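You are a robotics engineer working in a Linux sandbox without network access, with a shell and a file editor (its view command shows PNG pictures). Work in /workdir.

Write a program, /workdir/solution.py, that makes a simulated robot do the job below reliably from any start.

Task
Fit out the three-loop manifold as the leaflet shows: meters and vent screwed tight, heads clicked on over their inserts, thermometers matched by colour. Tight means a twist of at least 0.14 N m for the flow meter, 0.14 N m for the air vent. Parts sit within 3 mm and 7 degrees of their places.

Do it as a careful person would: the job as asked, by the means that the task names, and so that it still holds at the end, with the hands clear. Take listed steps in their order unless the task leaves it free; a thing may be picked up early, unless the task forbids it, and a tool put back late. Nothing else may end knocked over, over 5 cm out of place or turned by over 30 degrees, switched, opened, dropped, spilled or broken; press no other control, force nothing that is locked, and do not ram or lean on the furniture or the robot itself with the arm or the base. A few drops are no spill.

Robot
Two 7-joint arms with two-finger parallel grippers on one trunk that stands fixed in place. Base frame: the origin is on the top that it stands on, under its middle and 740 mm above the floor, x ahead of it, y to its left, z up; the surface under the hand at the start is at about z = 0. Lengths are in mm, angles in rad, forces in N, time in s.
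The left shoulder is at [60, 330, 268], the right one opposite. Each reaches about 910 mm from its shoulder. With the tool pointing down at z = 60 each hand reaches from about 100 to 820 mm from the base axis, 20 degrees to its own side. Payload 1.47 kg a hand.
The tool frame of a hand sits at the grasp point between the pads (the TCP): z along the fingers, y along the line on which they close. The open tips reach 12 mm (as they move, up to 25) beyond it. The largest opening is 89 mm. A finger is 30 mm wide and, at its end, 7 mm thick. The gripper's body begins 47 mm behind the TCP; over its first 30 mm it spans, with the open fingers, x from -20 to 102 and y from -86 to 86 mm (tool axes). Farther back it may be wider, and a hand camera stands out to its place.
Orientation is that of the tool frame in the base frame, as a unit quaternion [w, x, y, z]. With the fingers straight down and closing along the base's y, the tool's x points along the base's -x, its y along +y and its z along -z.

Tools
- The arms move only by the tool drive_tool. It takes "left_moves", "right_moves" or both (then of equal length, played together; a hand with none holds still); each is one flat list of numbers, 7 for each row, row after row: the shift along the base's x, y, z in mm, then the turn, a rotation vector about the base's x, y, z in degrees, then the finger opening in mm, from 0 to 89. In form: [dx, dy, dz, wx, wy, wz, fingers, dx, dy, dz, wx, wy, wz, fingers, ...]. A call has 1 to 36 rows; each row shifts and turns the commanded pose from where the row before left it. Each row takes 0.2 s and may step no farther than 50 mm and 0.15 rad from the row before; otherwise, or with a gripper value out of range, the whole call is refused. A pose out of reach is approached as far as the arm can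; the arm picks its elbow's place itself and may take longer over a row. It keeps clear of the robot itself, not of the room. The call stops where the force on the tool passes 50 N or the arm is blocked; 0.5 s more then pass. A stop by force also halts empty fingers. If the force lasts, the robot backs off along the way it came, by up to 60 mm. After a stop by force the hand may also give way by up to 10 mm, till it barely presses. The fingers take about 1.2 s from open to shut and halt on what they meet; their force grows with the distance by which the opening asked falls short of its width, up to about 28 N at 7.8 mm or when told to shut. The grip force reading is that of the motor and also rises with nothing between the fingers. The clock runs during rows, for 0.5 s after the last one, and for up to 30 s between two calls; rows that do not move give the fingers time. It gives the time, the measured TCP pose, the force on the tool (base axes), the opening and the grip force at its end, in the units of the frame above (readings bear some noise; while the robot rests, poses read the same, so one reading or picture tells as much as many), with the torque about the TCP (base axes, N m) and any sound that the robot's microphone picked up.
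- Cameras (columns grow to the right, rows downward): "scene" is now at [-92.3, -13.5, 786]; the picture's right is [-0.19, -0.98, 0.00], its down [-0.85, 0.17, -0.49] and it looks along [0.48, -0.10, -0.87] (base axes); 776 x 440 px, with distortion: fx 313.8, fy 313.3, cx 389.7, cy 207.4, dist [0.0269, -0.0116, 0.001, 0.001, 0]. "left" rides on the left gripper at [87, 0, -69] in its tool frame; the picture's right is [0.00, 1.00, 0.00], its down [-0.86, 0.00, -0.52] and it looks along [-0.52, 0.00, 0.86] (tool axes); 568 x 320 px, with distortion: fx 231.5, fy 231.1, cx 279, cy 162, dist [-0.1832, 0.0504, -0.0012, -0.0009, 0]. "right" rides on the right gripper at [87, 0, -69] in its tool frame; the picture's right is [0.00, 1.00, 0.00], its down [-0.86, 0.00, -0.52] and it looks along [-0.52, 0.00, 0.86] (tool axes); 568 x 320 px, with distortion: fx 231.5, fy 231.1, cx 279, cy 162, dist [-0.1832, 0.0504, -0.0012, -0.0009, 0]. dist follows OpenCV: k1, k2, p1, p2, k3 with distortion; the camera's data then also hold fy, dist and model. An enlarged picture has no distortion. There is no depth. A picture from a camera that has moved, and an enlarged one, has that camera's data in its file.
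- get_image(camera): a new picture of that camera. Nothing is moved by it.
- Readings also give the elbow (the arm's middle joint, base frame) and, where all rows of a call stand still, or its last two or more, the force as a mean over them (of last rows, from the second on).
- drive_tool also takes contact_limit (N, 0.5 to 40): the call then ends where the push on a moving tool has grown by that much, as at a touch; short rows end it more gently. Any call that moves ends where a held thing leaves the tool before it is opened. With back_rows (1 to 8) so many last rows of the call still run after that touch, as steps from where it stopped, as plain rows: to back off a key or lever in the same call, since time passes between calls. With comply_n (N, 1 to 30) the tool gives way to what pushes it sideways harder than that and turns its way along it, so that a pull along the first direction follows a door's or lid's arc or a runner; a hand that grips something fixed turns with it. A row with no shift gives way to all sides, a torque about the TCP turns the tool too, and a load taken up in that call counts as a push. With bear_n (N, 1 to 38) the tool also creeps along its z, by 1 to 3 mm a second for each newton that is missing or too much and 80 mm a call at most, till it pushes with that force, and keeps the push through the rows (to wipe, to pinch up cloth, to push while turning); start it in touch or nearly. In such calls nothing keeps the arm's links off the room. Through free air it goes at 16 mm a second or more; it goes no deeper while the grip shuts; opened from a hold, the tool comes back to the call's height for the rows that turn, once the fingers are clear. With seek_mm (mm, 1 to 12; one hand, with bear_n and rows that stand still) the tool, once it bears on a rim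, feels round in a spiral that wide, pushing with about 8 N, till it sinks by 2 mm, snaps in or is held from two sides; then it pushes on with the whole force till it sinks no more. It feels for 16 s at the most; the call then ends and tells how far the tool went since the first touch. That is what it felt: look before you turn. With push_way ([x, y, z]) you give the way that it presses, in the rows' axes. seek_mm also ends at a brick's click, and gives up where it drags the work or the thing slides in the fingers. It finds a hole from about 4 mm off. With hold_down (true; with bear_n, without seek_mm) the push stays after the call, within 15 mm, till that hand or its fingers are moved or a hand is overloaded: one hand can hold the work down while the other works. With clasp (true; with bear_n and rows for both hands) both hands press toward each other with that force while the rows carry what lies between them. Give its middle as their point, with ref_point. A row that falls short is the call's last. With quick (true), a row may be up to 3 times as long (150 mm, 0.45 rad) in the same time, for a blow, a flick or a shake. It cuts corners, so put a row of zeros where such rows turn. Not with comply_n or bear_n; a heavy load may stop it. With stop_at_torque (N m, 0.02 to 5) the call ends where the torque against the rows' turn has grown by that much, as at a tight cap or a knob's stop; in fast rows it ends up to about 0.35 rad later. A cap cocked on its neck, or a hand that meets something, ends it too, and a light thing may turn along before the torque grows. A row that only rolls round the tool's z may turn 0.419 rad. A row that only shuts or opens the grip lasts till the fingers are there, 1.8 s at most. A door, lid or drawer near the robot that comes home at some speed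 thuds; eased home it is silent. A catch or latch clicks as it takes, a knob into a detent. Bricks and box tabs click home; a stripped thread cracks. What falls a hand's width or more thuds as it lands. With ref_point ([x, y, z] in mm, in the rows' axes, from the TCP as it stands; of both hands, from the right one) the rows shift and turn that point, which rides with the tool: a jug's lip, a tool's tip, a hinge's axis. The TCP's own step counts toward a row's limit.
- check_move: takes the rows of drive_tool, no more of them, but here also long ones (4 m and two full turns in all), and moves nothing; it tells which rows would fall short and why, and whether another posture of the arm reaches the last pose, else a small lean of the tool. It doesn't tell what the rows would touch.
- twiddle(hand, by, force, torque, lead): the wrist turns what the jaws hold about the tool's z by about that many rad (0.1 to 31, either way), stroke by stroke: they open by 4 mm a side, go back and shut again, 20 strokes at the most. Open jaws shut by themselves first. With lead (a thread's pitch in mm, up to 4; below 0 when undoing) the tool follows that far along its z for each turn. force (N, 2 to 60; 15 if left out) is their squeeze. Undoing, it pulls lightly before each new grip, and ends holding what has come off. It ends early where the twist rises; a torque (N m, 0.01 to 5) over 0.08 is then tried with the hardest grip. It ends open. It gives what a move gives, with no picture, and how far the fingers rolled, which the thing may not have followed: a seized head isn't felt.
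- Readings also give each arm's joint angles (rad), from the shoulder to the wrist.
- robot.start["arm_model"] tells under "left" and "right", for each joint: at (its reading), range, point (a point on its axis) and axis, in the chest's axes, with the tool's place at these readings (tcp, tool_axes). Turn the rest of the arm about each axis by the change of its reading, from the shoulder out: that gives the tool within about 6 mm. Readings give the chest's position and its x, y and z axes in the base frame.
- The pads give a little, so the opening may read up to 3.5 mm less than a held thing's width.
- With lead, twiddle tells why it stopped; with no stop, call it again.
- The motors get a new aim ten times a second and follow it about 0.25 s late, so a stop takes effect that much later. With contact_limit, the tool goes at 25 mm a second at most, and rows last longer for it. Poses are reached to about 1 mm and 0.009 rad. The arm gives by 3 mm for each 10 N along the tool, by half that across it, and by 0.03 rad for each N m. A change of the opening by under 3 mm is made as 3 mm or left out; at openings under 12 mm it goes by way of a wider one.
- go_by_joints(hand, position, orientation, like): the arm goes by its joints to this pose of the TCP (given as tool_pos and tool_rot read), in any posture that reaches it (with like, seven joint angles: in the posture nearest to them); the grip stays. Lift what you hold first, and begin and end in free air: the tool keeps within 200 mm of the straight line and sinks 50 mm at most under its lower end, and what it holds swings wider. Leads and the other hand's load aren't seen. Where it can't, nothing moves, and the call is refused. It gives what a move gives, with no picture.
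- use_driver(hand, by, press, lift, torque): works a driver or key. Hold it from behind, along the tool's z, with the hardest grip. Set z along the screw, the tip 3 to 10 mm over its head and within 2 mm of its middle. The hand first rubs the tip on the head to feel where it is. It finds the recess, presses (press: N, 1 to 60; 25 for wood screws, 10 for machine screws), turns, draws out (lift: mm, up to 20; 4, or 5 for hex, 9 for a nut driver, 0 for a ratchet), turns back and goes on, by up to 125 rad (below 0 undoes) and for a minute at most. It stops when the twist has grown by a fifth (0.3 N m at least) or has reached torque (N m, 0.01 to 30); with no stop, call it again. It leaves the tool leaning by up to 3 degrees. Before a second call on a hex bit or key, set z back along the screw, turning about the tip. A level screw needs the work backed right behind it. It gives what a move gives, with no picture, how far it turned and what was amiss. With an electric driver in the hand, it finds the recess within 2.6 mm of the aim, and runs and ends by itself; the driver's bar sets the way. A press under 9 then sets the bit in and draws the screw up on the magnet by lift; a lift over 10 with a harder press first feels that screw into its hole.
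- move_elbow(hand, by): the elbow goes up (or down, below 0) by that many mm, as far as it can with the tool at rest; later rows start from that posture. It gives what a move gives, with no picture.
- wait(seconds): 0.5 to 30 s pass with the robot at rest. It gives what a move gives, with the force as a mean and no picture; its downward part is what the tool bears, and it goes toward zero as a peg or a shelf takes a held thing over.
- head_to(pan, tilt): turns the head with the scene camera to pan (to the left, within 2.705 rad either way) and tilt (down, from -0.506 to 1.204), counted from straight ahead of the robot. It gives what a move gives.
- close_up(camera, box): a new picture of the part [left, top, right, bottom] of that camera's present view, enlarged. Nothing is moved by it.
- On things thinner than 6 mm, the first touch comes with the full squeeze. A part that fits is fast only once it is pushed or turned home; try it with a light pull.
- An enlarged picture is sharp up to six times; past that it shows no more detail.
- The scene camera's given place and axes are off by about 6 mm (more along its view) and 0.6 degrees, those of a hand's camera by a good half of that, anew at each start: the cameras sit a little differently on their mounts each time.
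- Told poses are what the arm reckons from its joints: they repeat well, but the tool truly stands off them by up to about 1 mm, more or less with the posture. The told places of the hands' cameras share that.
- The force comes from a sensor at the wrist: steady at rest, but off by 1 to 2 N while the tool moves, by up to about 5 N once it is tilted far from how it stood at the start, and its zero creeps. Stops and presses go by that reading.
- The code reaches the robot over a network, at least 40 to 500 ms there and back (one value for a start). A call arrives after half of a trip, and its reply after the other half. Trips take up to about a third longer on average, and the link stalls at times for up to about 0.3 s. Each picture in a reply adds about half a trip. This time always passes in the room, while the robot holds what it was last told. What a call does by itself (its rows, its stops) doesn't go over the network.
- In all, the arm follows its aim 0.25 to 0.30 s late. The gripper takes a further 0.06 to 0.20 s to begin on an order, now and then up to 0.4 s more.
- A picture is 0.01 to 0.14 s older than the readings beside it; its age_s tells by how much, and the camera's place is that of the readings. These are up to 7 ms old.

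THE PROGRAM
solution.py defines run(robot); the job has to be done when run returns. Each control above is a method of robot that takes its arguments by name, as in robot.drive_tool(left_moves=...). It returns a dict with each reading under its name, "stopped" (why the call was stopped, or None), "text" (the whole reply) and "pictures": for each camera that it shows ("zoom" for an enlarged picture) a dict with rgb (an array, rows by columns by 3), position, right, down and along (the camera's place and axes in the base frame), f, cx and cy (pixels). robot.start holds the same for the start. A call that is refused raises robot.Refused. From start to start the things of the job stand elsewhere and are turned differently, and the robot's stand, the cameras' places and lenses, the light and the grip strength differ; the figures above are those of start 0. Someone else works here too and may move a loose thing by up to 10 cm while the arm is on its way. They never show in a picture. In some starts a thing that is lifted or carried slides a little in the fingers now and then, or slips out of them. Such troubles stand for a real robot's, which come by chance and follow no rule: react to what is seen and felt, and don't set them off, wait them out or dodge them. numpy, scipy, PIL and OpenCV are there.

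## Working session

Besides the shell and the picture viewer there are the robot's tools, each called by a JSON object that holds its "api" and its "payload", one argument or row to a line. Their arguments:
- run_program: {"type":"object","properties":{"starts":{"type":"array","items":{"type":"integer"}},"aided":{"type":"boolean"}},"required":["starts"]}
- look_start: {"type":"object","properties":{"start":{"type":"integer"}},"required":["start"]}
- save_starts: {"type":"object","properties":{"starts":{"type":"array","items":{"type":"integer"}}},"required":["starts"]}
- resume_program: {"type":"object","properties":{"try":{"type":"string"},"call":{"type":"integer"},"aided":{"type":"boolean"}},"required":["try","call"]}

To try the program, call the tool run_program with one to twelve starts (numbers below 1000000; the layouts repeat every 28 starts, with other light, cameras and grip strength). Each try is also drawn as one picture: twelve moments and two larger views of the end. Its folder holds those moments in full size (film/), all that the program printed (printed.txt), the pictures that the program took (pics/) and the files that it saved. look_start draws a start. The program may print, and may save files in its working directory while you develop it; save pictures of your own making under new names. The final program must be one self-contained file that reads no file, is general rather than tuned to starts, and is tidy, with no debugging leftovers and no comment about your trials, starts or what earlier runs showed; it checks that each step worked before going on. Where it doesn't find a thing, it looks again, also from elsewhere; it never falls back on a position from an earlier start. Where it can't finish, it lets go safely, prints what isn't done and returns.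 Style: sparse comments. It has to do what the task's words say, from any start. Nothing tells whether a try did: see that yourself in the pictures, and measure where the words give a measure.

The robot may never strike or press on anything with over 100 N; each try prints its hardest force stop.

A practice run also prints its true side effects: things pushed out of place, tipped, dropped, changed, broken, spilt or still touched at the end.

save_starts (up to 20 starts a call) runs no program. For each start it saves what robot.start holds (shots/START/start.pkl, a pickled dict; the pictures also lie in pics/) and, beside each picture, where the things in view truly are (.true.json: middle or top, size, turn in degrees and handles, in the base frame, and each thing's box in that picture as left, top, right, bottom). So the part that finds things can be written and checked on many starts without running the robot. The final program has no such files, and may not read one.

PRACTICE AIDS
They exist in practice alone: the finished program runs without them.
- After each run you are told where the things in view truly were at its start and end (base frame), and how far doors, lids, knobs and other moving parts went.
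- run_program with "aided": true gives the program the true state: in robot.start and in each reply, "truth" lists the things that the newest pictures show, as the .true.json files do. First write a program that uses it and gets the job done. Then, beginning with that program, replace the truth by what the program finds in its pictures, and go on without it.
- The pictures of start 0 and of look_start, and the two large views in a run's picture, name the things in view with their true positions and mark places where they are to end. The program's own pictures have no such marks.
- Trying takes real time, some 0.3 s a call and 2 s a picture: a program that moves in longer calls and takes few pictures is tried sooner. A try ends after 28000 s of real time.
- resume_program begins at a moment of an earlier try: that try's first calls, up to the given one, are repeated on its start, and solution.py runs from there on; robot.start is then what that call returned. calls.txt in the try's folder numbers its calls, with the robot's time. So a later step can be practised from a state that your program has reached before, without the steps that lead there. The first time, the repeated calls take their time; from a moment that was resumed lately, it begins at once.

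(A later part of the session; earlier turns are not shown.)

```bash
cd /workdir; cp -r src /tmp/src_backup11; python3 dev/build.py 9; cat dev/build.py; sed -n 1,345p solution.py
```

```text
import sys; sys.path.insert(0,'/workdir/dev')
from util import load_src
upto=sys.argv[1] if len(sys.argv)>1 else '9'
open('/workdir/solution.py','w').write(load_src(upto)+''.join('\n\n'+open(f).read() for f in sys.argv[2:]))
"""Fits out the three-loop manifold: meters, vent, inserts, heads, thermometers.

Lengths are in mm, angles in rad. Parts are found and measured by fitting their
shapes to camera pictures. Each is gripped at such a slant that the hand can turn
it upright and set it into its port; then it is screwed or pressed home from above,
and the finger tips feel that it is seated.
"""
from contextlib import suppress
from dataclasses import dataclass, replace
from functools import cache, cached_property
from itertools import islice
from typing import Callable

import cv2
import numpy as np
from scipy.optimize import least_squares
from scipy.sparse.csgraph import dijkstra
from scipy.spatial.transform import Rotation

HANDS = ("left", "right")
X, Y, Z = np.eye(3)
DOWN = np.diag([-1.0, 1.0, -1.0])
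DICE = np.random.default_rng(0)
rad = np.radians
norm = np.linalg.norm


class Trouble(Exception):
    """A step did not work; the caller looks again and tries anew."""


class Impasse(Trouble):
    """A trouble that trying anew is unlikely to mend."""


# ---------------------------------------------------------------- geometry

def vec(*values):
    return np.array(values, float)


def unit(v):
    return v / np.maximum(norm(v, axis=-1, keepdims=True), 1e-9)


def turn(rotvec):
    return Rotation.from_rotvec(rotvec).as_matrix()


def rotvec(R):
    return Rotation.from_matrix(R).as_rotvec()


def spin(axis, angle):
    """Rotations about y (axis 1) or z (axis 2) for an array of angles."""
    angle = np.asarray(angle, float)
    c, s = np.cos(angle), np.sin(angle)
    one, nil = np.ones_like(c), np.zeros_like(c)
    if axis == 2:
        cells = [c, -s, nil, s, c, nil, nil, nil, one]
    else:
        cells = [c, nil, s, nil, one, nil, -s, nil, c]
    return np.stack(cells, -1).reshape(angle.shape + (3, 3))


def between(a, b):
    """The least rotation that takes unit vector a to unit vector b."""
    normal = np.cross(a, b)
    if norm(normal) < 1e-9:
        return np.eye(3) if a @ b > 0 else turn(np.pi * unit(np.cross(a, vec(0.6, 0.8, 0.01))))
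    return turn(unit(normal) * np.arctan2(norm(normal), a @ b))


def angle_of(a, b):
    return np.arccos(np.clip(a @ b, -1, 1))


def heading(azimuth, tilt):
    return vec(np.sin(tilt) * np.cos(azimuth), np.sin(tilt) * np.sin(azimuth), np.cos(tilt))


def grid(*axes):
    return np.stack(np.meshgrid(*axes, indexing="ij"), -1).reshape(-1, len(axes)).astype(float)


def sigmoid(x):
    return 0.5 + 0.5 * np.tanh(0.5 * x)


class Shape:
    """A box, or a cylinder about its own z, with a signed distance."""

    def __init__(self, centre, R, half, is_round=False):
        self.centre, self.R = np.asarray(centre, float), R
        self.half, self.is_round = np.asarray(half, float), is_round
        self.extent = np.abs(R) @ self.half

    def moved(self, p, R):
        return Shape(p + R @ self.centre, R @ self.R, self.half, self.is_round)

    def shrunk(self, by):
        return Shape(self.centre, self.R, np.maximum(self.half - by, 0.5), self.is_round)

    def distance(self, points):
        q = np.abs((points - self.centre) @ self.R)
        if self.is_round:
            d = np.stack([np.hypot(q[:, 0], q[:, 1]), q[:, 2]], 1) - self.half[1:]
        else:
            d = q - self.half
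        return norm(np.maximum(d, 0), axis=1) + np.minimum(d.max(1), 0)


def box(xs, ys, zs):
    bounds = np.sort(np.array([xs, ys, zs], float))
    return Shape(bounds.mean(1), np.eye(3), np.diff(bounds)[:, 0] / 2)


def rod(a, b, radius):
    a, b = np.asarray(a, float), np.asarray(b, float)
    return Shape((a + b) / 2, between(Z, unit(b - a)), (radius, radius, norm(b - a) / 2), True)


def distance(shapes, points, limit):
    """Signed distance of points (..., 3) to the nearest shape, capped at limit."""
    flat = points.reshape(-1, 3)
    result = np.full(len(flat), float(limit))
    if len(flat):
        low, high = flat.min(0), flat.max(0)
        x, y, z = np.ascontiguousarray(flat.T)
        for shape in shapes:
            a, b = shape.centre - shape.extent - limit, shape.centre + shape.extent + limit
            if (a > high).any() or (b < low).any():
                continue
            near = np.flatnonzero((z < b[2]) & (y > a[1]) & (y < b[1]) & (x > a[0]) & (x < b[0]))
            if len(near):
                result[near] = np.minimum(result[near], shape.distance(flat[near]))
    return result.reshape(points.shape[:-1])


def hidden(shapes, points, eye, margin=0.0, start=2.0, reach=160.0, count=28):
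    """Which points have one of the shapes between them and the eye."""
    steps = np.geomspace(start + 6, reach, count) - 6
    rays = points[:, None] + unit(eye - points)[:, None] * steps[:, None]
    return (distance(shapes, rays, max(margin, 0) + 1) < margin).any(1)


# ---------------------------------------------------------------- the kit

BRASS, RED, BLUE, PALE, GLASS, DARK, WOOD, TABLE, PAPER, LIGHT = range(10)


class Lathe:
    """A turned part: tiers (from, to, radius, lower and upper chamfer, colour) along z."""

    def __init__(self, tiers, face=None, bore=0, seams=()):
        self.tiers, self.seams = tiers, seams
        self.length = tiers[-1][1]
        self.radius = max(tier[2] for tier in tiers)
        self.shapes = [rod(Z * z0, Z * z1, r) for z0, z1, r, *_ in tiers]
        line, colours = ([(0, 0), (bore, 0)], [DARK]) if bore else ([(0, 0)], [])
        for k, (z0, z1, r, low, high, colour) in enumerate(tiers):
            ledge = tiers[k - 1][5] if k and tiers[k - 1][2] > r else colour
            corners = [(r - low, z0), (r, z0 + low), (r, z1 - high), (r - high, z1)]
            for corner, paint in zip(corners, (ledge, colour, colour, colour)):
                if corner != line[-1]:
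                    line.append(corner)
                    colours.append(paint)
        for r, paint in ([(face[0], colour), (0, face[1])] if face else [(0, colour)]):
            line.append((r, self.length))
            colours.append(paint)
        self.line, self.colours = np.array(line, float), colours
        self.slopes = unit(np.diff(self.line, axis=0))
        self.sprites = self.draw_sprites()

    def draw_sprites(self, count=72):
        """For 25 angles off the axis: even samples of what is seen (from the middle), their colours and the area."""
        patches = []
        for k, (dr, dz) in enumerate(self.slopes):
            length = norm(self.line[k + 1] - self.line[k])
            rings = int(length / 2.5) + 1
            share, angle = grid((np.arange(rings) + 0.5) / rings, np.arange(0, 2 * np.pi, np.pi / 16)).T
            r, z = (self.line[k] + share[:, None] * (self.line[k + 1] - self.line[k])).T
            patches.append((np.stack([r * np.cos(angle), r * np.sin(angle), z], 1), r * np.pi / 16 * length / rings,
                            np.stack([dz * np.cos(angle), dz * np.sin(angle), 0 * z - dr], 1),
                            np.full(len(z), self.colours[k])))
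        points, areas, normals, colours = (np.concatenate(column) for column in zip(*patches))
        sprites = []
        for tilt in np.linspace(0, np.pi, 25):
            toward = heading(0, tilt)
            covered = self.contains(points[:, None] + np.geomspace(1, 60, 16)[:, None] * toward, 0.3).any(1)
            total = np.cumsum(areas * np.maximum(normals @ toward, 0) * ~covered)
            chosen = np.searchsorted(total, total[-1] * (np.arange(1, count + 1) * 0.618034 % 1))
            sprites.append((points[chosen] - Z * self.length / 2, colours[chosen], total[-1]))
        return [np.array(column) for column in zip(*sprites)]

    def rest_height(self, up):
        """The height of the middle over a level top, where up is the axis's upward part."""
        up = np.asarray(up)[..., None]
        r, z = self.line.T
        return (r * np.sqrt(np.maximum(1 - up ** 2, 0)) - (z - self.length / 2) * up).max(-1)

    def contains(self, points, margin):
        radius = np.interp(points[..., 2], self.line[:, 1] + 1e-6 * np.arange(len(self.line)), self.line[:, 0])
        return np.hypot(points[..., 0], points[..., 1]) < radius - margin

    def surface(self, step):
        """Points on the outside of the part."""
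        rings = []
        for z0, z1, r, *_ in self.tiers:
            angles = np.linspace(0, 2 * np.pi, max(6, int(2 * np.pi * r / step)), endpoint=False)
            a, z = grid(angles, np.linspace(z0, z1, int((z1 - z0) / step) + 2)).T
            rings.append(np.stack([r * np.cos(a), r * np.sin(a), z], 1))
        return np.vstack(rings)

    def outline(self, eye, step):
        """Edges seen from the eye: points, tangents, ways to their own side, colours."""
        rho, phi = np.hypot(eye[0], eye[1]), np.arctan2(eye[1], eye[0])
        found = []

        def add(r, z, angle, tangent, inward, colour):
            out = np.stack([np.cos(angle), np.sin(angle), 0 * angle], 1)
            frame = np.stack([out, np.cross(Z, out), 0 * out + Z], 1)
            points = out * np.reshape(r, (-1, 1)) + Z * np.reshape(z, (-1, 1))
            found.append((points, tangent @ frame, inward @ frame, np.full(len(out), colour)))

        for k, (dr, dz) in enumerate(self.slopes):
            (r0, z0), (r1, z1) = self.line[k:k + 2]
            lift = dz * r0 + dr * (eye[2] - z0)
            if z1 - z0 > 2.5 and abs(lift) < dz * rho:
                t = np.linspace(0.1, 0.9, int((z1 - z0) / step) + 1)
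                for side in (1, -1):
                    angle = phi + side * np.arccos(lift / (dz * rho)) + 0 * t
                    add(r0 + t * (r1 - r0), z0 + t * (z1 - z0), angle, vec(dr, 0, dz), -X, self.colours[k])
            if k == 0:
                continue
            pr, pz = self.slopes[k - 1]
            angle = np.linspace(0, 2 * np.pi, int(2 * np.pi * r0 / step) + 6, endpoint=False)
            before, after = (b * (rho * np.cos(angle - phi) - r0) > a * (eye[2] - z0)
                             for a, b in ((pr, pz), (dr, dz)))
            convex = pr * dz - pz * dr > 1e-6
            border = before & after & (self.colours[k - 1] != self.colours[k] or z0 in self.seams)
            add(r0, z0, angle[border | (convex & before & ~after)], Y, -vec(pr, 0, pz), self.colours[k - 1])
            add(r0, z0, angle[convex & after & ~before], Y, vec(dr, 0, dz), self.colours[k])
        edges = [np.concatenate(column) for column in zip(*found)]
        rays = edges[0][:, None] + unit(eye - edges[0])[:, None] * np.geomspace(1, 70, 24)[:, None]
        seen = ~self.contains(rays, 0.3).any(1)
        return [column[seen] for column in edges]


class Rectangle:
    """The level outline round the top of a box of one colour."""

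    def __init__(self, half, colour):
        self.corners, self.colour = np.array([(-1, -1, 1), (1, -1, 1), (1, 1, 1), (-1, 1, 1)]) * half, colour

    def outline(self, eye, step):
        found = []
        for a, b in zip(self.corners, np.roll(self.corners, -1, 0)):
            t = np.linspace(0.04, 0.96, int(norm(b - a) / step / 3) + 3)[:, None]
            tangents = unit(b - a) + 0 * t
            found.append((a + t * (b - a), tangents, np.cross(Z, tangents), np.full(len(t), self.colour)))
        return [np.concatenate(column) for column in zip(*found)]


@dataclass(eq=False)
class Kind:
    name: str
    body: Lathe
    grips: tuple    # stretches (from, to, radius) that may be gripped, the best first
    tilts: tuple    # degrees from upright at which it rests on a level top
    sunk: float     # depth at which it stands in its holder
    caught: float   # depth under the port's mouth from which it may be let go of
    entry: float    # depth at which it rests before it is fastened
    seat: float     # depth at which it is home


def dial(name, colour):
    body = Lathe([(0, 20, 3.7, 1, 0, PALE), (20, 35, 20, 1.5, 1.5, colour)], face=(16.3, PALE))
    return Kind(name, body, ((21.5, 33.5, 20), (2, 18.5, 3.7)), (0, 50, 90, 180), 19.5, 8, 20, 20)


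METER = Kind("flow meter", Lathe([(0, 10, 6.7, 1, 0, BRASS), (10, 27, 14, 1.5, 1.5, RED), (27, 62, 7, 0, 1.5, GLASS)]),
             ((11.5, 25.5, 14), (29, 60, 7)), (0, 54, 90, 100, 180), 10, 1.5, 5.5, 10)
VENT = Kind("air vent", Lathe([(0, 10, 5.5, 1, 0, BRASS), (10, 50, 16, 1.5, 1.5, BRASS), (50, 60, 4.5, 0, 1, DARK)]),
            ((11.5, 48.5, 16),), (0, 90), 10, 1.5, 5.5, 10)
INSERT = Kind("valve insert",
              Lathe([(0, 12, 7, 1.2, 0, BRASS), (12, 26, 11.6, 1.5, 1.5, BRASS), (26, 30, 1.6, 0, 0.3, PALE)]),
              ((13.5, 24.5, 11.6),), (0, 67, 90, 157), 12, 1.5, 2.5, 12)
HEAD = Kind("actuator head", Lathe([(0, 2.4, 20, 1, 0, PALE), (2.4, 9.9, 20, 0, 0, PALE), (9.9, 54, 20, 0, 1.5, PALE)],
                                   face=(8, BLUE), bore=13, seams=(2.4, 9.9)),
            ((2, 52, 20),), (0, 90, 180), 0, -4, 5.5, 13.5)
RED_DIAL, BLUE_DIAL = dial("red thermometer", RED), dial("blue thermometer", BLUE)

# The manifold's frame lies on the table under its middle loop, with x from the return to the flow bar.
LOOPS = (65, 0, -65)
PORTS = ([(METER, vec(46, y, 94.5)) for y in LOOPS] + [(VENT, vec(46, -127.7, 94.5))]
         + [(kind, vec(-46, y, 77.5)) for kind in (INSERT, HEAD) for y in LOOPS]
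         + [(RED_DIAL, vec(46, 137, 100.3)), (BLUE_DIAL, vec(-46, 137, 80.3))])
RIMS = {METER: (12.2, 9.0), VENT: (10.6, 7.5), INSERT: (12.5, 8.4), RED_DIAL: (8.8, 5.4), BLUE_DIAL: (8.8, 5.4)}
BOARD = box((-99, 99), (-180.5, 229), (0, 12))
HOLDERS = (vec(60, 85, 12), vec(25, 115, 12))
LEAFLET = vec(96.5, 210, 265)


def manifold_shapes():
    shapes = [BOARD] + [box((-86, 86), (y - 11, y + 11), (10, 15.5)) for y in (-97.5, 101)]
    for x, z, foot in ((46, 65, 6), (-46, 45, 4)):
        shapes += [box((x - 16, x + 16), (-151.5, 163), (z - 16, z + 16)), rod((x, -161, z), (x, 219, z), 14),
                   rod((x, 163, z), (x, 174, z), 16), box((x - 21, x + 21), (192, 206), (z + 10, z + 33))]
        shapes += [box((x - 16, x + 16), (y - 11, y + 11), (10, z)) for y in (-97.5, 101)]
        shapes += [rod((x, y, z), (x - 37, y, z), 10.5) for y in LOOPS]
        shapes += [rod((x, y, z), (x, y, z + 16 + foot), 16 if x < 0 else 14.5) for y in LOOPS]
    return shapes + [rod(mouth - 25 * Z, mouth, RIMS[kind][0]) for kind, mouth in PORTS if kind in RIMS]


@dataclass(eq=False)
class Part:
    kind: Kind
    p: np.ndarray
    axis: np.ndarray
    score: float = 0.0
    at_rest: bool = False
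    sightings: int = 0
    failures: int = 0

    @property
    def R(self):
        """Its axes; if it lies, their x points up."""
        return spin(2, np.arctan2(-self.axis[1], -self.axis[0])) @ spin(1, -angle_of(self.axis, Z))

    @property
    def middle(self):
        return self.p + self.axis * self.kind.body.length / 2

    @cached_property
    def shapes(self):
        return [shape.moved(self.p, self.R) for shape in self.kind.body.shapes]


# ---------------------------------------------------------------- pictures

class View:
    """An undistorted picture with its camera and a map for each colour of the kit."""

    def __init__(self, picture, camera, gain, mount, blinds=()):
```

```bash
cd /workdir; sed -n 346,720p solution.py
```

```text
        self.camera, self.blinds = camera, list(blinds)
        axes = np.stack([picture["right"], picture["down"], picture["along"]], 1)
        self.told = np.array(picture["position"], float), turn(rotvec(axes))
        self.f, self.centre = picture["f"], vec(picture["cx"], picture["cy"])
        self.raw = picture["rgb"]
        self.size = vec(self.raw.shape[1], self.raw.shape[0])
        self.remount(mount)
        self.balance(gain)

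    def mounted(self, mount):
        p, R = self.told
        return p + R @ mount[:3], R @ turn(mount[3:])

    def remount(self, mount):
        self.eye, self.R = self.mounted(mount)

    def balance(self, gain):
        self.image = (self.raw + np.float32(4)) * np.asarray(gain, np.float32)
        soft = cv2.GaussianBlur(self.image, (0, 0), 0.8)
        r, g, b = np.log(soft).transpose(2, 0, 1)
        u, v = r - g, b - g
        lit = sigmoid((soft[..., 1] - 62) / 6)
        blue = sigmoid((v - u - 0.4) / 0.06)
        red = sigmoid((u - 0.58) / 0.06) * sigmoid((v + 0.52) / 0.06)
        brass = sigmoid((-v - 0.53) / 0.03) * (1 - red)
        neutral = sigmoid((v - u + 0.22) / 0.03) * (1 - blue)
        pink = sigmoid((v + 0.14) / 0.02) * sigmoid((u - 0.12) / 0.03) * (1 - 0.4 * red)
        warm = (1 - neutral) * (1 - blue) * (1 - red) * (1 - brass) * sigmoid((u - 0.03) / 0.03)
        wood = sigmoid((-v - 0.31) / 0.025 + (g - np.log(98)) / 0.08)
        paper = sigmoid((soft[..., 2] - 108) / 8) * sigmoid((u + 0.05) / 0.02)
        self.maps = np.stack([brass, red, blue, neutral * lit, np.maximum(neutral * lit, pink), neutral * (1 - lit),
                              warm * wood, warm * (1 - wood), paper, g]).astype(np.float32)

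    def project(self, points, pose=None):
        eye, R = pose or (self.eye, self.R)
        local = (points - eye) @ R
        return self.centre + self.f * local[..., :2] / np.maximum(local[..., 2:], 1)

    def scale(self, point):
        """Pixels per mm at a point."""
        return self.f / max((point - self.eye) @ self.R[:, 2], 1)

    def shows(self, uv, border=0.0):
        return ((uv >= border) & (uv <= self.size - 1 - border)).all(-1)

    def on_level(self, uv, z):
        """Where the rays through these pixels meet the height z."""
        slope = (np.asarray(uv, float) - self.centre) / self.f
        rays = slope @ self.R[:, :2].T + self.R[:, 2]
        return self.eye + rays * ((z - self.eye[2]) / np.minimum(rays[..., 2:], -1e-3))

    def share(self, colour, points):
        """How much each point's pixel looks like the colour; 0 outside the picture."""
        uv = self.project(points)
        u, v = np.moveaxis(np.clip(uv.round(), 0, self.size - 1).astype(int), -1, 0)
        return self.maps[colour][v, u] * self.shows(uv)


def sample(image, uv):
    uv = uv.astype(np.float32)
    return cv2.remap(image, uv[..., 0], uv[..., 1], cv2.INTER_LINEAR, borderMode=cv2.BORDER_REPLICATE)


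def summit(left, mid, right):
    """Where the parabola through three values peaks, in steps from the middle one."""
    return np.clip((right - left) / (4 * mid - 2 * left - 2 * right + 1e-9), -1, 1)


def correlate(image, kernel):
    return cv2.matchTemplate(image.astype(np.float32), kernel.astype(np.float32), cv2.TM_CCORR)


def table_gain(view, spots, known):
    """The colour gains that bring the table, the commonest colour at the spots in sight, to its usual shade."""
    uv = view.project(spots[~hidden(view.blinds + known, spots, view.eye, 0, 2, 0.8 * view.eye[2], 60)])
    if view.shows(uv).sum() < 5:
        return np.full(3, np.nan)
    colours = sample(cv2.blur(view.raw + np.float32(4), (3, 3)), uv[view.shows(uv)][None])[0]
    hues = np.log(colours[:, [0, 2]] / colours[:, 1:2])
    alike = norm(hues[:, None] - hues, axis=2) < 0.04
    return vec(104, 84, 68) / np.median(colours[alike[alike.sum(1).argmax()]], 0)


def find_rim(view, centre, radii, span, grain=1 / 3):
    """Looks for a flat, level ring near a place: where it is and how well it matches."""
    count, half = int((radii[0] + span + 2) / grain), int((radii[0] + 1.5) / grain)
    ticks = grain * np.arange(-count, count + 1)
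    uv = view.project(centre + grid(ticks, ticks, [0])).reshape(len(ticks), -1, 2)
    patch = cv2.GaussianBlur(sample(view.image, uv), (0, 0), 1.0)
    gx, gy = (np.gradient(patch, grain, axis=k) / (patch.mean(2, keepdims=True) + 30) for k in (0, 1))
    xx, yy, xy = (gx * gx).sum(2), (gy * gy).sum(2), (gx * gy).sum(2)
    size = np.sqrt(xx + yy) + 1e-6
    weight = view.shows(uv, 1) / (size * (size + 0.15))
    x, y = np.meshgrid(*[grain * np.arange(-half, half + 1)] * 2, indexing="ij")
    outer, inner, flat = (np.exp(-0.5 * ((np.hypot(x, y) - r) / 0.3) ** 2) for r in (*radii, np.mean(radii)))
    edges, angle = outer / outer.sum() + inner / inner.sum(), 2 * np.arctan2(y, x)
    score = (correlate((xx - yy) * weight, edges * np.cos(angle)) + correlate(2 * xy * weight, edges * np.sin(angle))
             - correlate((xx + yy) * weight, flat / flat.sum()))
    i, j = np.add(np.unravel_index(score[1:-1, 1:-1].argmax(), np.subtract(score.shape, 2)), 1)
    offset = vec(i + summit(*score[i - 1:i + 2, j]), j + summit(*score[i, j - 1:j + 2])) + half - count
    return centre + grain * vec(*offset, 0), score[i, j]


def edge_candidates(view, uv, normals, colours, span):
    """Colour steps within span pixels along each normal: their places and strengths."""
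    pitch = max(0.6, span / 14)
    offsets = pitch * np.arange(-int(span / pitch) - 2, int(span / pitch) + 3)
    line = uv[:, None] + normals[:, None] * offsets[:, None]
    across = normals[:, None, ::-1] * vec(1, -1) * max(1.0, pitch)
    soft = cv2.GaussianBlur(view.image, (0, 0), max(0.7, 0.6 * pitch))
    profile = sum(sample(soft, line + k * across) for k in (-1, 0, 1)) / 3
    step = norm(profile[:, 2:] - profile[:, :-2], axis=2)
    left, mid, right = step[:, :-2], step[:, 1:-1], step[:, 2:]
    peak = (mid >= left) & (mid > right)
    places = offsets[2:-2] + pitch * np.where(peak, summit(left, mid, right), 0)
    mid = mid / (profile[:, 2:-2].mean(2) + 25)
    match = np.zeros(mid.shape)
    reach = normals[:, None] * max(2.0, 1.3 * pitch)
    for colour in np.unique(colours):
        own = colours == colour
        inner = sample(view.maps[colour], line[own, 2:-2] - reach[own])
        outer = sample(view.maps[colour], line[own, 2:-2] + reach[own])
        match[own] = inner * (1 - 0.55 * outer)
    strength = peak * mid ** 2 / (mid ** 2 + 0.09 ** 2) * (0.2 + 0.8 * match)
    return places, strength * view.shows(line[:, 2:-2], 1)


@dataclass
class Fit:
    x: np.ndarray
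    support: float


def fit_edges(body, views, pose_of, x, sigma, spans, blinds=(), step=1.5, slack=0.4):
    """Moves the parameters x until the body's edges lie on colour steps in all views.

    pose_of(x) places the body. The start of x is also its prior, with deviations sigma. Each view
    may be off sideways by about slack, and blur may make the body look a little larger or smaller.
    """
    size = len(x)
    prior = np.concatenate([x, np.zeros(2 * len(views) + 1)])
    sigma = np.concatenate([sigma, np.full(2 * len(views), slack), [0.3]])
    state = prior.copy()
    result = Fit(x, 0.0)
    for span in spans:
        p, R = pose_of(state[:size])
        poses = [pose_of(state[:size] + 1e-3 * sigma[k] * np.eye(size)[k]) for k in range(size)]
        tracks = []
        for k, view in enumerate(views):
            local, tangents, inward, colours = body.outline((view.eye - p) @ R, step)
            points = p + local @ R.T
            uv = view.project(points)
            keep = view.shows(uv, 3)
            keep[keep] = ~hidden(view.blinds, points[keep], view.eye, 1.0, 0.5, norm(view.eye - p), 60)
            keep[keep] = ~hidden(blinds, points[keep], view.eye, -0.5)
            if keep.sum() < 6:
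                continue
            local, points, uv = local[keep], points[keep], uv[keep]
            normals = unit(view.project(points + 0.1 * tangents[keep] @ R.T) - uv)[:, ::-1] * vec(1, -1)
            own_side = view.project(points + 0.1 * inward[keep] @ R.T) - uv
            normals *= np.where((normals * own_side).sum(1) > 0, -1, 1)[:, None]
            scale = view.scale(points.mean(0))
            J = np.zeros((len(uv), len(state)))
            for j, (pj, Rj) in enumerate(poses):
                moved = view.project(pj + local @ Rj.T) - uv
                J[:, j] = (moved * normals).sum(1) / (scale * 1e-3 * sigma[j])
            J[:, size + 2 * k:size + 2 * k + 2] = normals
            J[:, -1] = 1 / scale
            uv = uv + scale * state[size + 2 * k:size + 2 * k + 2] + state[-1] * normals
            places, strength = edge_candidates(view, uv, normals, colours[keep], max(span * scale, 2.5))
            tracks.append((J, places / scale, strength, max(0.25, 0.7 / scale)))
        if not tracks:
            break
        delta = np.zeros(len(state))
        for width in np.geomspace(span / 2, span / 6, 6):
            H = np.diag(sigma ** -2.0)
            g = (prior - state) / sigma ** 2
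            support = []
            for J, places, strength, grain in tracks:
                miss = places - (J @ delta)[:, None]
                weight = strength * np.exp(-0.5 * (miss / max(width, grain)) ** 2)
                share = weight / (weight.sum(1, keepdims=True) + 0.15)
                trust = 0.25 / (grain ** 2 + 0.1 * width ** 2)
                H += trust * (J.T * share.sum(1)) @ J
                g += trust * J.T @ (share * places).sum(1)
                support.append((strength * np.exp(-0.5 * (miss / (1.6 * grain)) ** 2)).max(1))
            delta = np.linalg.solve(H, g)
        state += delta
        result = Fit(state[:size].copy(), np.concatenate(support).mean())
    return result


# ---------------------------------------------------------------- the robot's body

SHOULDERS = {"left": vec(60, 330, 268), "right": vec(60, -330, 268)}
JOINT_SIGNS = {"left": vec(-1, 1, -1, 1, -1, 1, -1), "right": np.ones(7)}
JOINT_LOW = vec(-2.7, -1.6, -1.8, 0.45, -2.4, 0.3, -2.9)
JOINT_HIGH = vec(2.7, 1.9, 1.8, 3.05, 2.4, 2.6, 2.9)
LINKS = np.array([[0, 0, 0], [0, 0, 293], [52.5, 0, 0], [-77.5, 0, 342.5], [0, 0, 0], [-76, 0, 97], [0, 0, 149.8]])
FLANGE_TO_TOOL = vec(-1, -1, 1)
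LENS, GAZE = vec(87, 0, -69), unit(vec(-0.517, 0, 0.856))
PAD_LENGTH, WIDEST = 39.0, 89.0

# Balls that cover the arm: link, place in the link's frame, radius. The first three are the upper arm.
ARM_BALLS = np.array([[1, 0, 0, 100, 75], [1, 0, 0, 190, 75], [3, 0, 0, 0, 90], [3, -50, 0, 75, 70],
                      [3, -77, 0, 145, 58], [3, -77, 0, 210, 58], [3, -77, 0, 275, 62], [3, -77, 0, 342, 68],
                      [5, -76, 0, 0, 52], [5, -76, 0, 50, 46]])
TRUNK = [rod((0, 0, 0), (0, 0, 55), 62), box((-60, 27), (-35, 35), (0, 130)), rod((-8, 0, 130), (-140, 0, 640), 28),
         rod((-130, 0, 660), (-130, 0, 860), 90)]
for _shoulder in SHOULDERS.values():
    TRUNK += [rod(_shoulder * (1, 1, 0), _shoulder - 95 * Z, 68), rod(_shoulder - 95 * Z, _shoulder + 50 * Z, 84)]


def link_frames(hand, q):
    """Origins and axes of the seven links and, last, of the tool, for joint angles (..., 7)."""
    q = np.asarray(q, float) * JOINT_SIGNS[hand]
    p, R = np.broadcast_to(SHOULDERS[hand], q.shape[:-1] + (3,)), np.eye(3)
    frames = []
    for k, link in enumerate(LINKS):
        R = R @ spin(2 - k % 2, q[..., k])
        frames.append((p, R))
        p = p + R @ link
    return frames + [(p, R * FLANGE_TO_TOOL)]


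def postures(hand, p, R):
    """Joint angles that reach a tool pose, sampled along the arm's spare freedom."""
    q7 = np.linspace(JOINT_LOW[6], JOINT_HIGH[6], 160)
    R6 = (R * FLANGE_TO_TOOL) @ spin(2, -q7)
    wrist = p - R[:, 2] * LINKS[6, 2] - R6 @ LINKS[5] - SHOULDERS[hand]
    upper, fore = LINKS[1] + LINKS[2], LINKS[3]
    bend = ((wrist ** 2).sum(1) - upper @ upper - fore @ fore) / (2 * norm(upper) * norm(fore))
    q4 = np.arccos(np.clip(bend, -1, 1)) + np.arctan2(upper[0], upper[2]) - np.arctan2(fore[0], fore[2])
    R4 = spin(1, q4)

    def split(v, axis):
        along = (v * axis).sum(1)
        rest = v - along[:, None] * axis
        return along, norm(rest, axis=1) + 1e-9, unit(rest)

    inner, outer = unit(upper + R4 @ fore), unit(wrist)
    fore_along, fore_across, fore_side = split(R4[:, :, 2], inner)
    hinge_along, hinge_across, hinge_side = split(R6[:, :, 1], outer)
    swivel = -fore_along * hinge_along / (fore_across * hinge_across)
    valid = (np.abs(bend) < 1) & (np.abs(swivel) < 1)
    swivel = np.clip(swivel, -1, 1)[:, None]
    found = []
    for way in (1, -1):
        side = swivel * hinge_side + way * np.sqrt(1 - swivel ** 2) * np.cross(outer, hinge_side)
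        R3 = (np.stack([outer, side, np.cross(outer, side)], -1)
              @ np.stack([inner, fore_side, np.cross(inner, fore_side)], -2))
        M = (R3 @ R4).transpose(0, 2, 1) @ R6
        q5, q6 = np.arctan2(-M[:, 0, 1], M[:, 1, 1]), np.arctan2(-M[:, 2, 0], M[:, 2, 2])
        for flip in (1, -1):
            q1 = np.arctan2(flip * R3[:, 1, 2], flip * R3[:, 0, 2])
            q2 = flip * np.arccos(np.clip(R3[:, 2, 2], -1, 1))
            q3 = np.arctan2(flip * R3[:, 2, 1], -flip * R3[:, 2, 0])
            found.append((np.stack([q1, q2, q3, q4, q5, q6, q7], 1) * JOINT_SIGNS[hand])[valid])
    q = np.vstack(found)
    return q[((q >= JOINT_LOW) & (q <= JOINT_HIGH)).all(1)]


def strain(q):
    """How far postures are from an easy one with the elbow up."""
    cramped = np.maximum(0.35 - np.minimum(q - JOINT_LOW, JOINT_HIGH - q), 0)
    folded_over = np.maximum(q[..., 1], 0) * np.maximum(q[..., 3] - 2.2, 0)
    return q ** 2 @ vec(0.03, 0, 0.5, 0, 0.3, 0, 0.04) + 3 * (cramped ** 2).sum(-1) + 3 * folded_over


def tip_reach(opening):
    """How far the finger tips lie beyond the TCP."""
    return np.sqrt(55 ** 2 - (opening / 2 - 9) ** 2) - 30.04


def hand_balls(opening):
    """Balls (x, y, z, radius) in the tool frame that cover the gripper; the bulky ones with some room."""
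    y, z = opening / 2, tip_reach(opening)
    pivot, joint = vec(0, 35, -91), vec(0, y + 26, z - 61)
    elbow = pivot + turn(X * (0.70 - np.arcsin((y - 9) / 55))) @ vec(0, 47, 24)
    finger = [(x, y + 3.5, z - back, 3.5) for x in (-12, -6, 0, 6, 12) for back in (3.5, 9, 15, 22, 29, 35.5)]
    finger += [(x, y + out, z - 0.5, 0.5) for x in (-15, 15) for out in (0.5, 6.5)]
    finger += [(x, y + 9, z - back, 4.5) for x in (-4, 4) for back in (11, 18, 25, 32, 39)]
    finger += [(x, y + 11, z - 46, 9) for x in (-7, 7)]
    finger += [(*place + x * X, 11) for x in (-6, 6) for place in (joint, elbow, (elbow + pivot) / 2)]
    finger = np.array(finger)
    body = [(x, side, -60, 14) for x in (-11, 11) for side in (-38, -19, 0, 19, 38)]
    body += [(0, side, back, r) for back, r in ((-80, 29), (-105, 36), (-135, 42)) for side in (r - 56, 0, 56 - r)]
    body += [(0, 0, -175, 45), (-42, 0, -100, 25), (95, 0, -83, 25), (50, 0, -113, 13), (70, 0, -101, 13)]
    return np.vstack([finger, finger * (1, -1, 1, 1), body])


def arm_balls(hand, q):
    """Centres (..., n, 3) and radii of the balls that cover the arm."""
    frames = link_frames(hand, q)
    centres = [frames[link][0] + frames[link][1] @ place for link, place in zip(ARM_BALLS[:, 0], ARM_BALLS[:, 1:4])]
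    return np.stack(centres, -2), ARM_BALLS[:, 4]


def carried(balls, p, R):
    """Where balls in the tool frame are at tool poses p (..., 3), R (..., 3, 3)."""
    return p[..., None, :] + balls[:, :3] @ np.swapaxes(R, -1, -2)


def clearance(shapes, centres, radii, limit):
    """The least gap between balls (..., n) and the shapes or the table, capped at limit."""
    gaps = centres[..., 2] - radii
    for group in (radii < 12, radii >= 12):
        if group.any():
            reach = distance(shapes, centres[..., group, :], limit + radii[group].max()) - radii[group]
            gaps[..., group] = np.minimum(gaps[..., group], reach)
    return np.minimum(gaps.min(-1), limit)


def finger_shapes(opening):
    """What the fingers hide from their own camera, in the tool frame."""
    y, z = opening / 2, tip_reach(opening)
    return [shape for side in (1, -1) for shape in (
        box((-15.5, 15.5), (side * y, side * (y + 7)), (z - PAD_LENGTH, z)),
        box((-8, 8), (side * y, side * (y + 13.5)), (z - 45, z - 7)),
        box((-15, 15), (side * (y + 2), side * (y + 36)), (-80, z - 39)))]


# ---------------------------------------------------------------- moving

LOOSE_LAYER = box((-100, 900), (-900, 900), (0, 55))
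BERTH = 22


def subdivided(route, step):
    """The postures of a route, with more between them so that no joint changes by more than the step."""
    return route[:1] + [q for a, b in zip(route, route[1:])
                        for q in np.linspace(a, b, int((np.abs(b - a) / step).max()) + 2)[1:]]


class Arm:
    """One arm with its gripper and camera; obstacles() tells what it has to keep clear of."""

    def __init__(self, link, hand, obstacles):
        self.link, self.hand, self.obstacles = link, hand, obstacles
        self.side = 1 if hand == "left" else -1
        self.shoulder = SHOULDERS[hand]
        self.other = None
        self.opening = self.gap
        self.hold, self.above, self.lean = None, None, np.zeros(3)
        self.missed, self.trail = [], []
        self.mount, self.gain = np.zeros(6), np.ones(3)
        aside = postures(hand, self.shoulder + vec(-20, self.side * 400, 90), spin(2, -self.side * np.pi / 2) @ DOWN)
        self.rest = aside[strain(aside).argmin()]

    @property
    def pose(self):
        w, x, y, z = self.link.state[self.hand + "_tool_rot"]
        return np.array(self.link.state[self.hand + "_tool_pos"], float), Rotation.from_quat([x, y, z, w]).as_matrix()

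    @property
    def joints(self):
        return np.array(self.link.state[self.hand + "_joint angles"], float)

    @property
    def gap(self):
        return min(self.link.state[self.hand + "_finger_gap"], WIDEST)

    @property
    def force(self):
        return np.array(self.link.state[self.hand + "_ft_force"], float)

    @property
    def is_parked(self):
        return norm(self.pose[0] - link_frames(self.hand, self.rest)[7][0]) < 10

    @property
    def links(self):
        """The arm as it stands in the way of a camera."""
        return [rod(centre - r * Z, centre + r * Z, r) for centre, r in zip(*arm_balls(self.hand, self.joints))]
```

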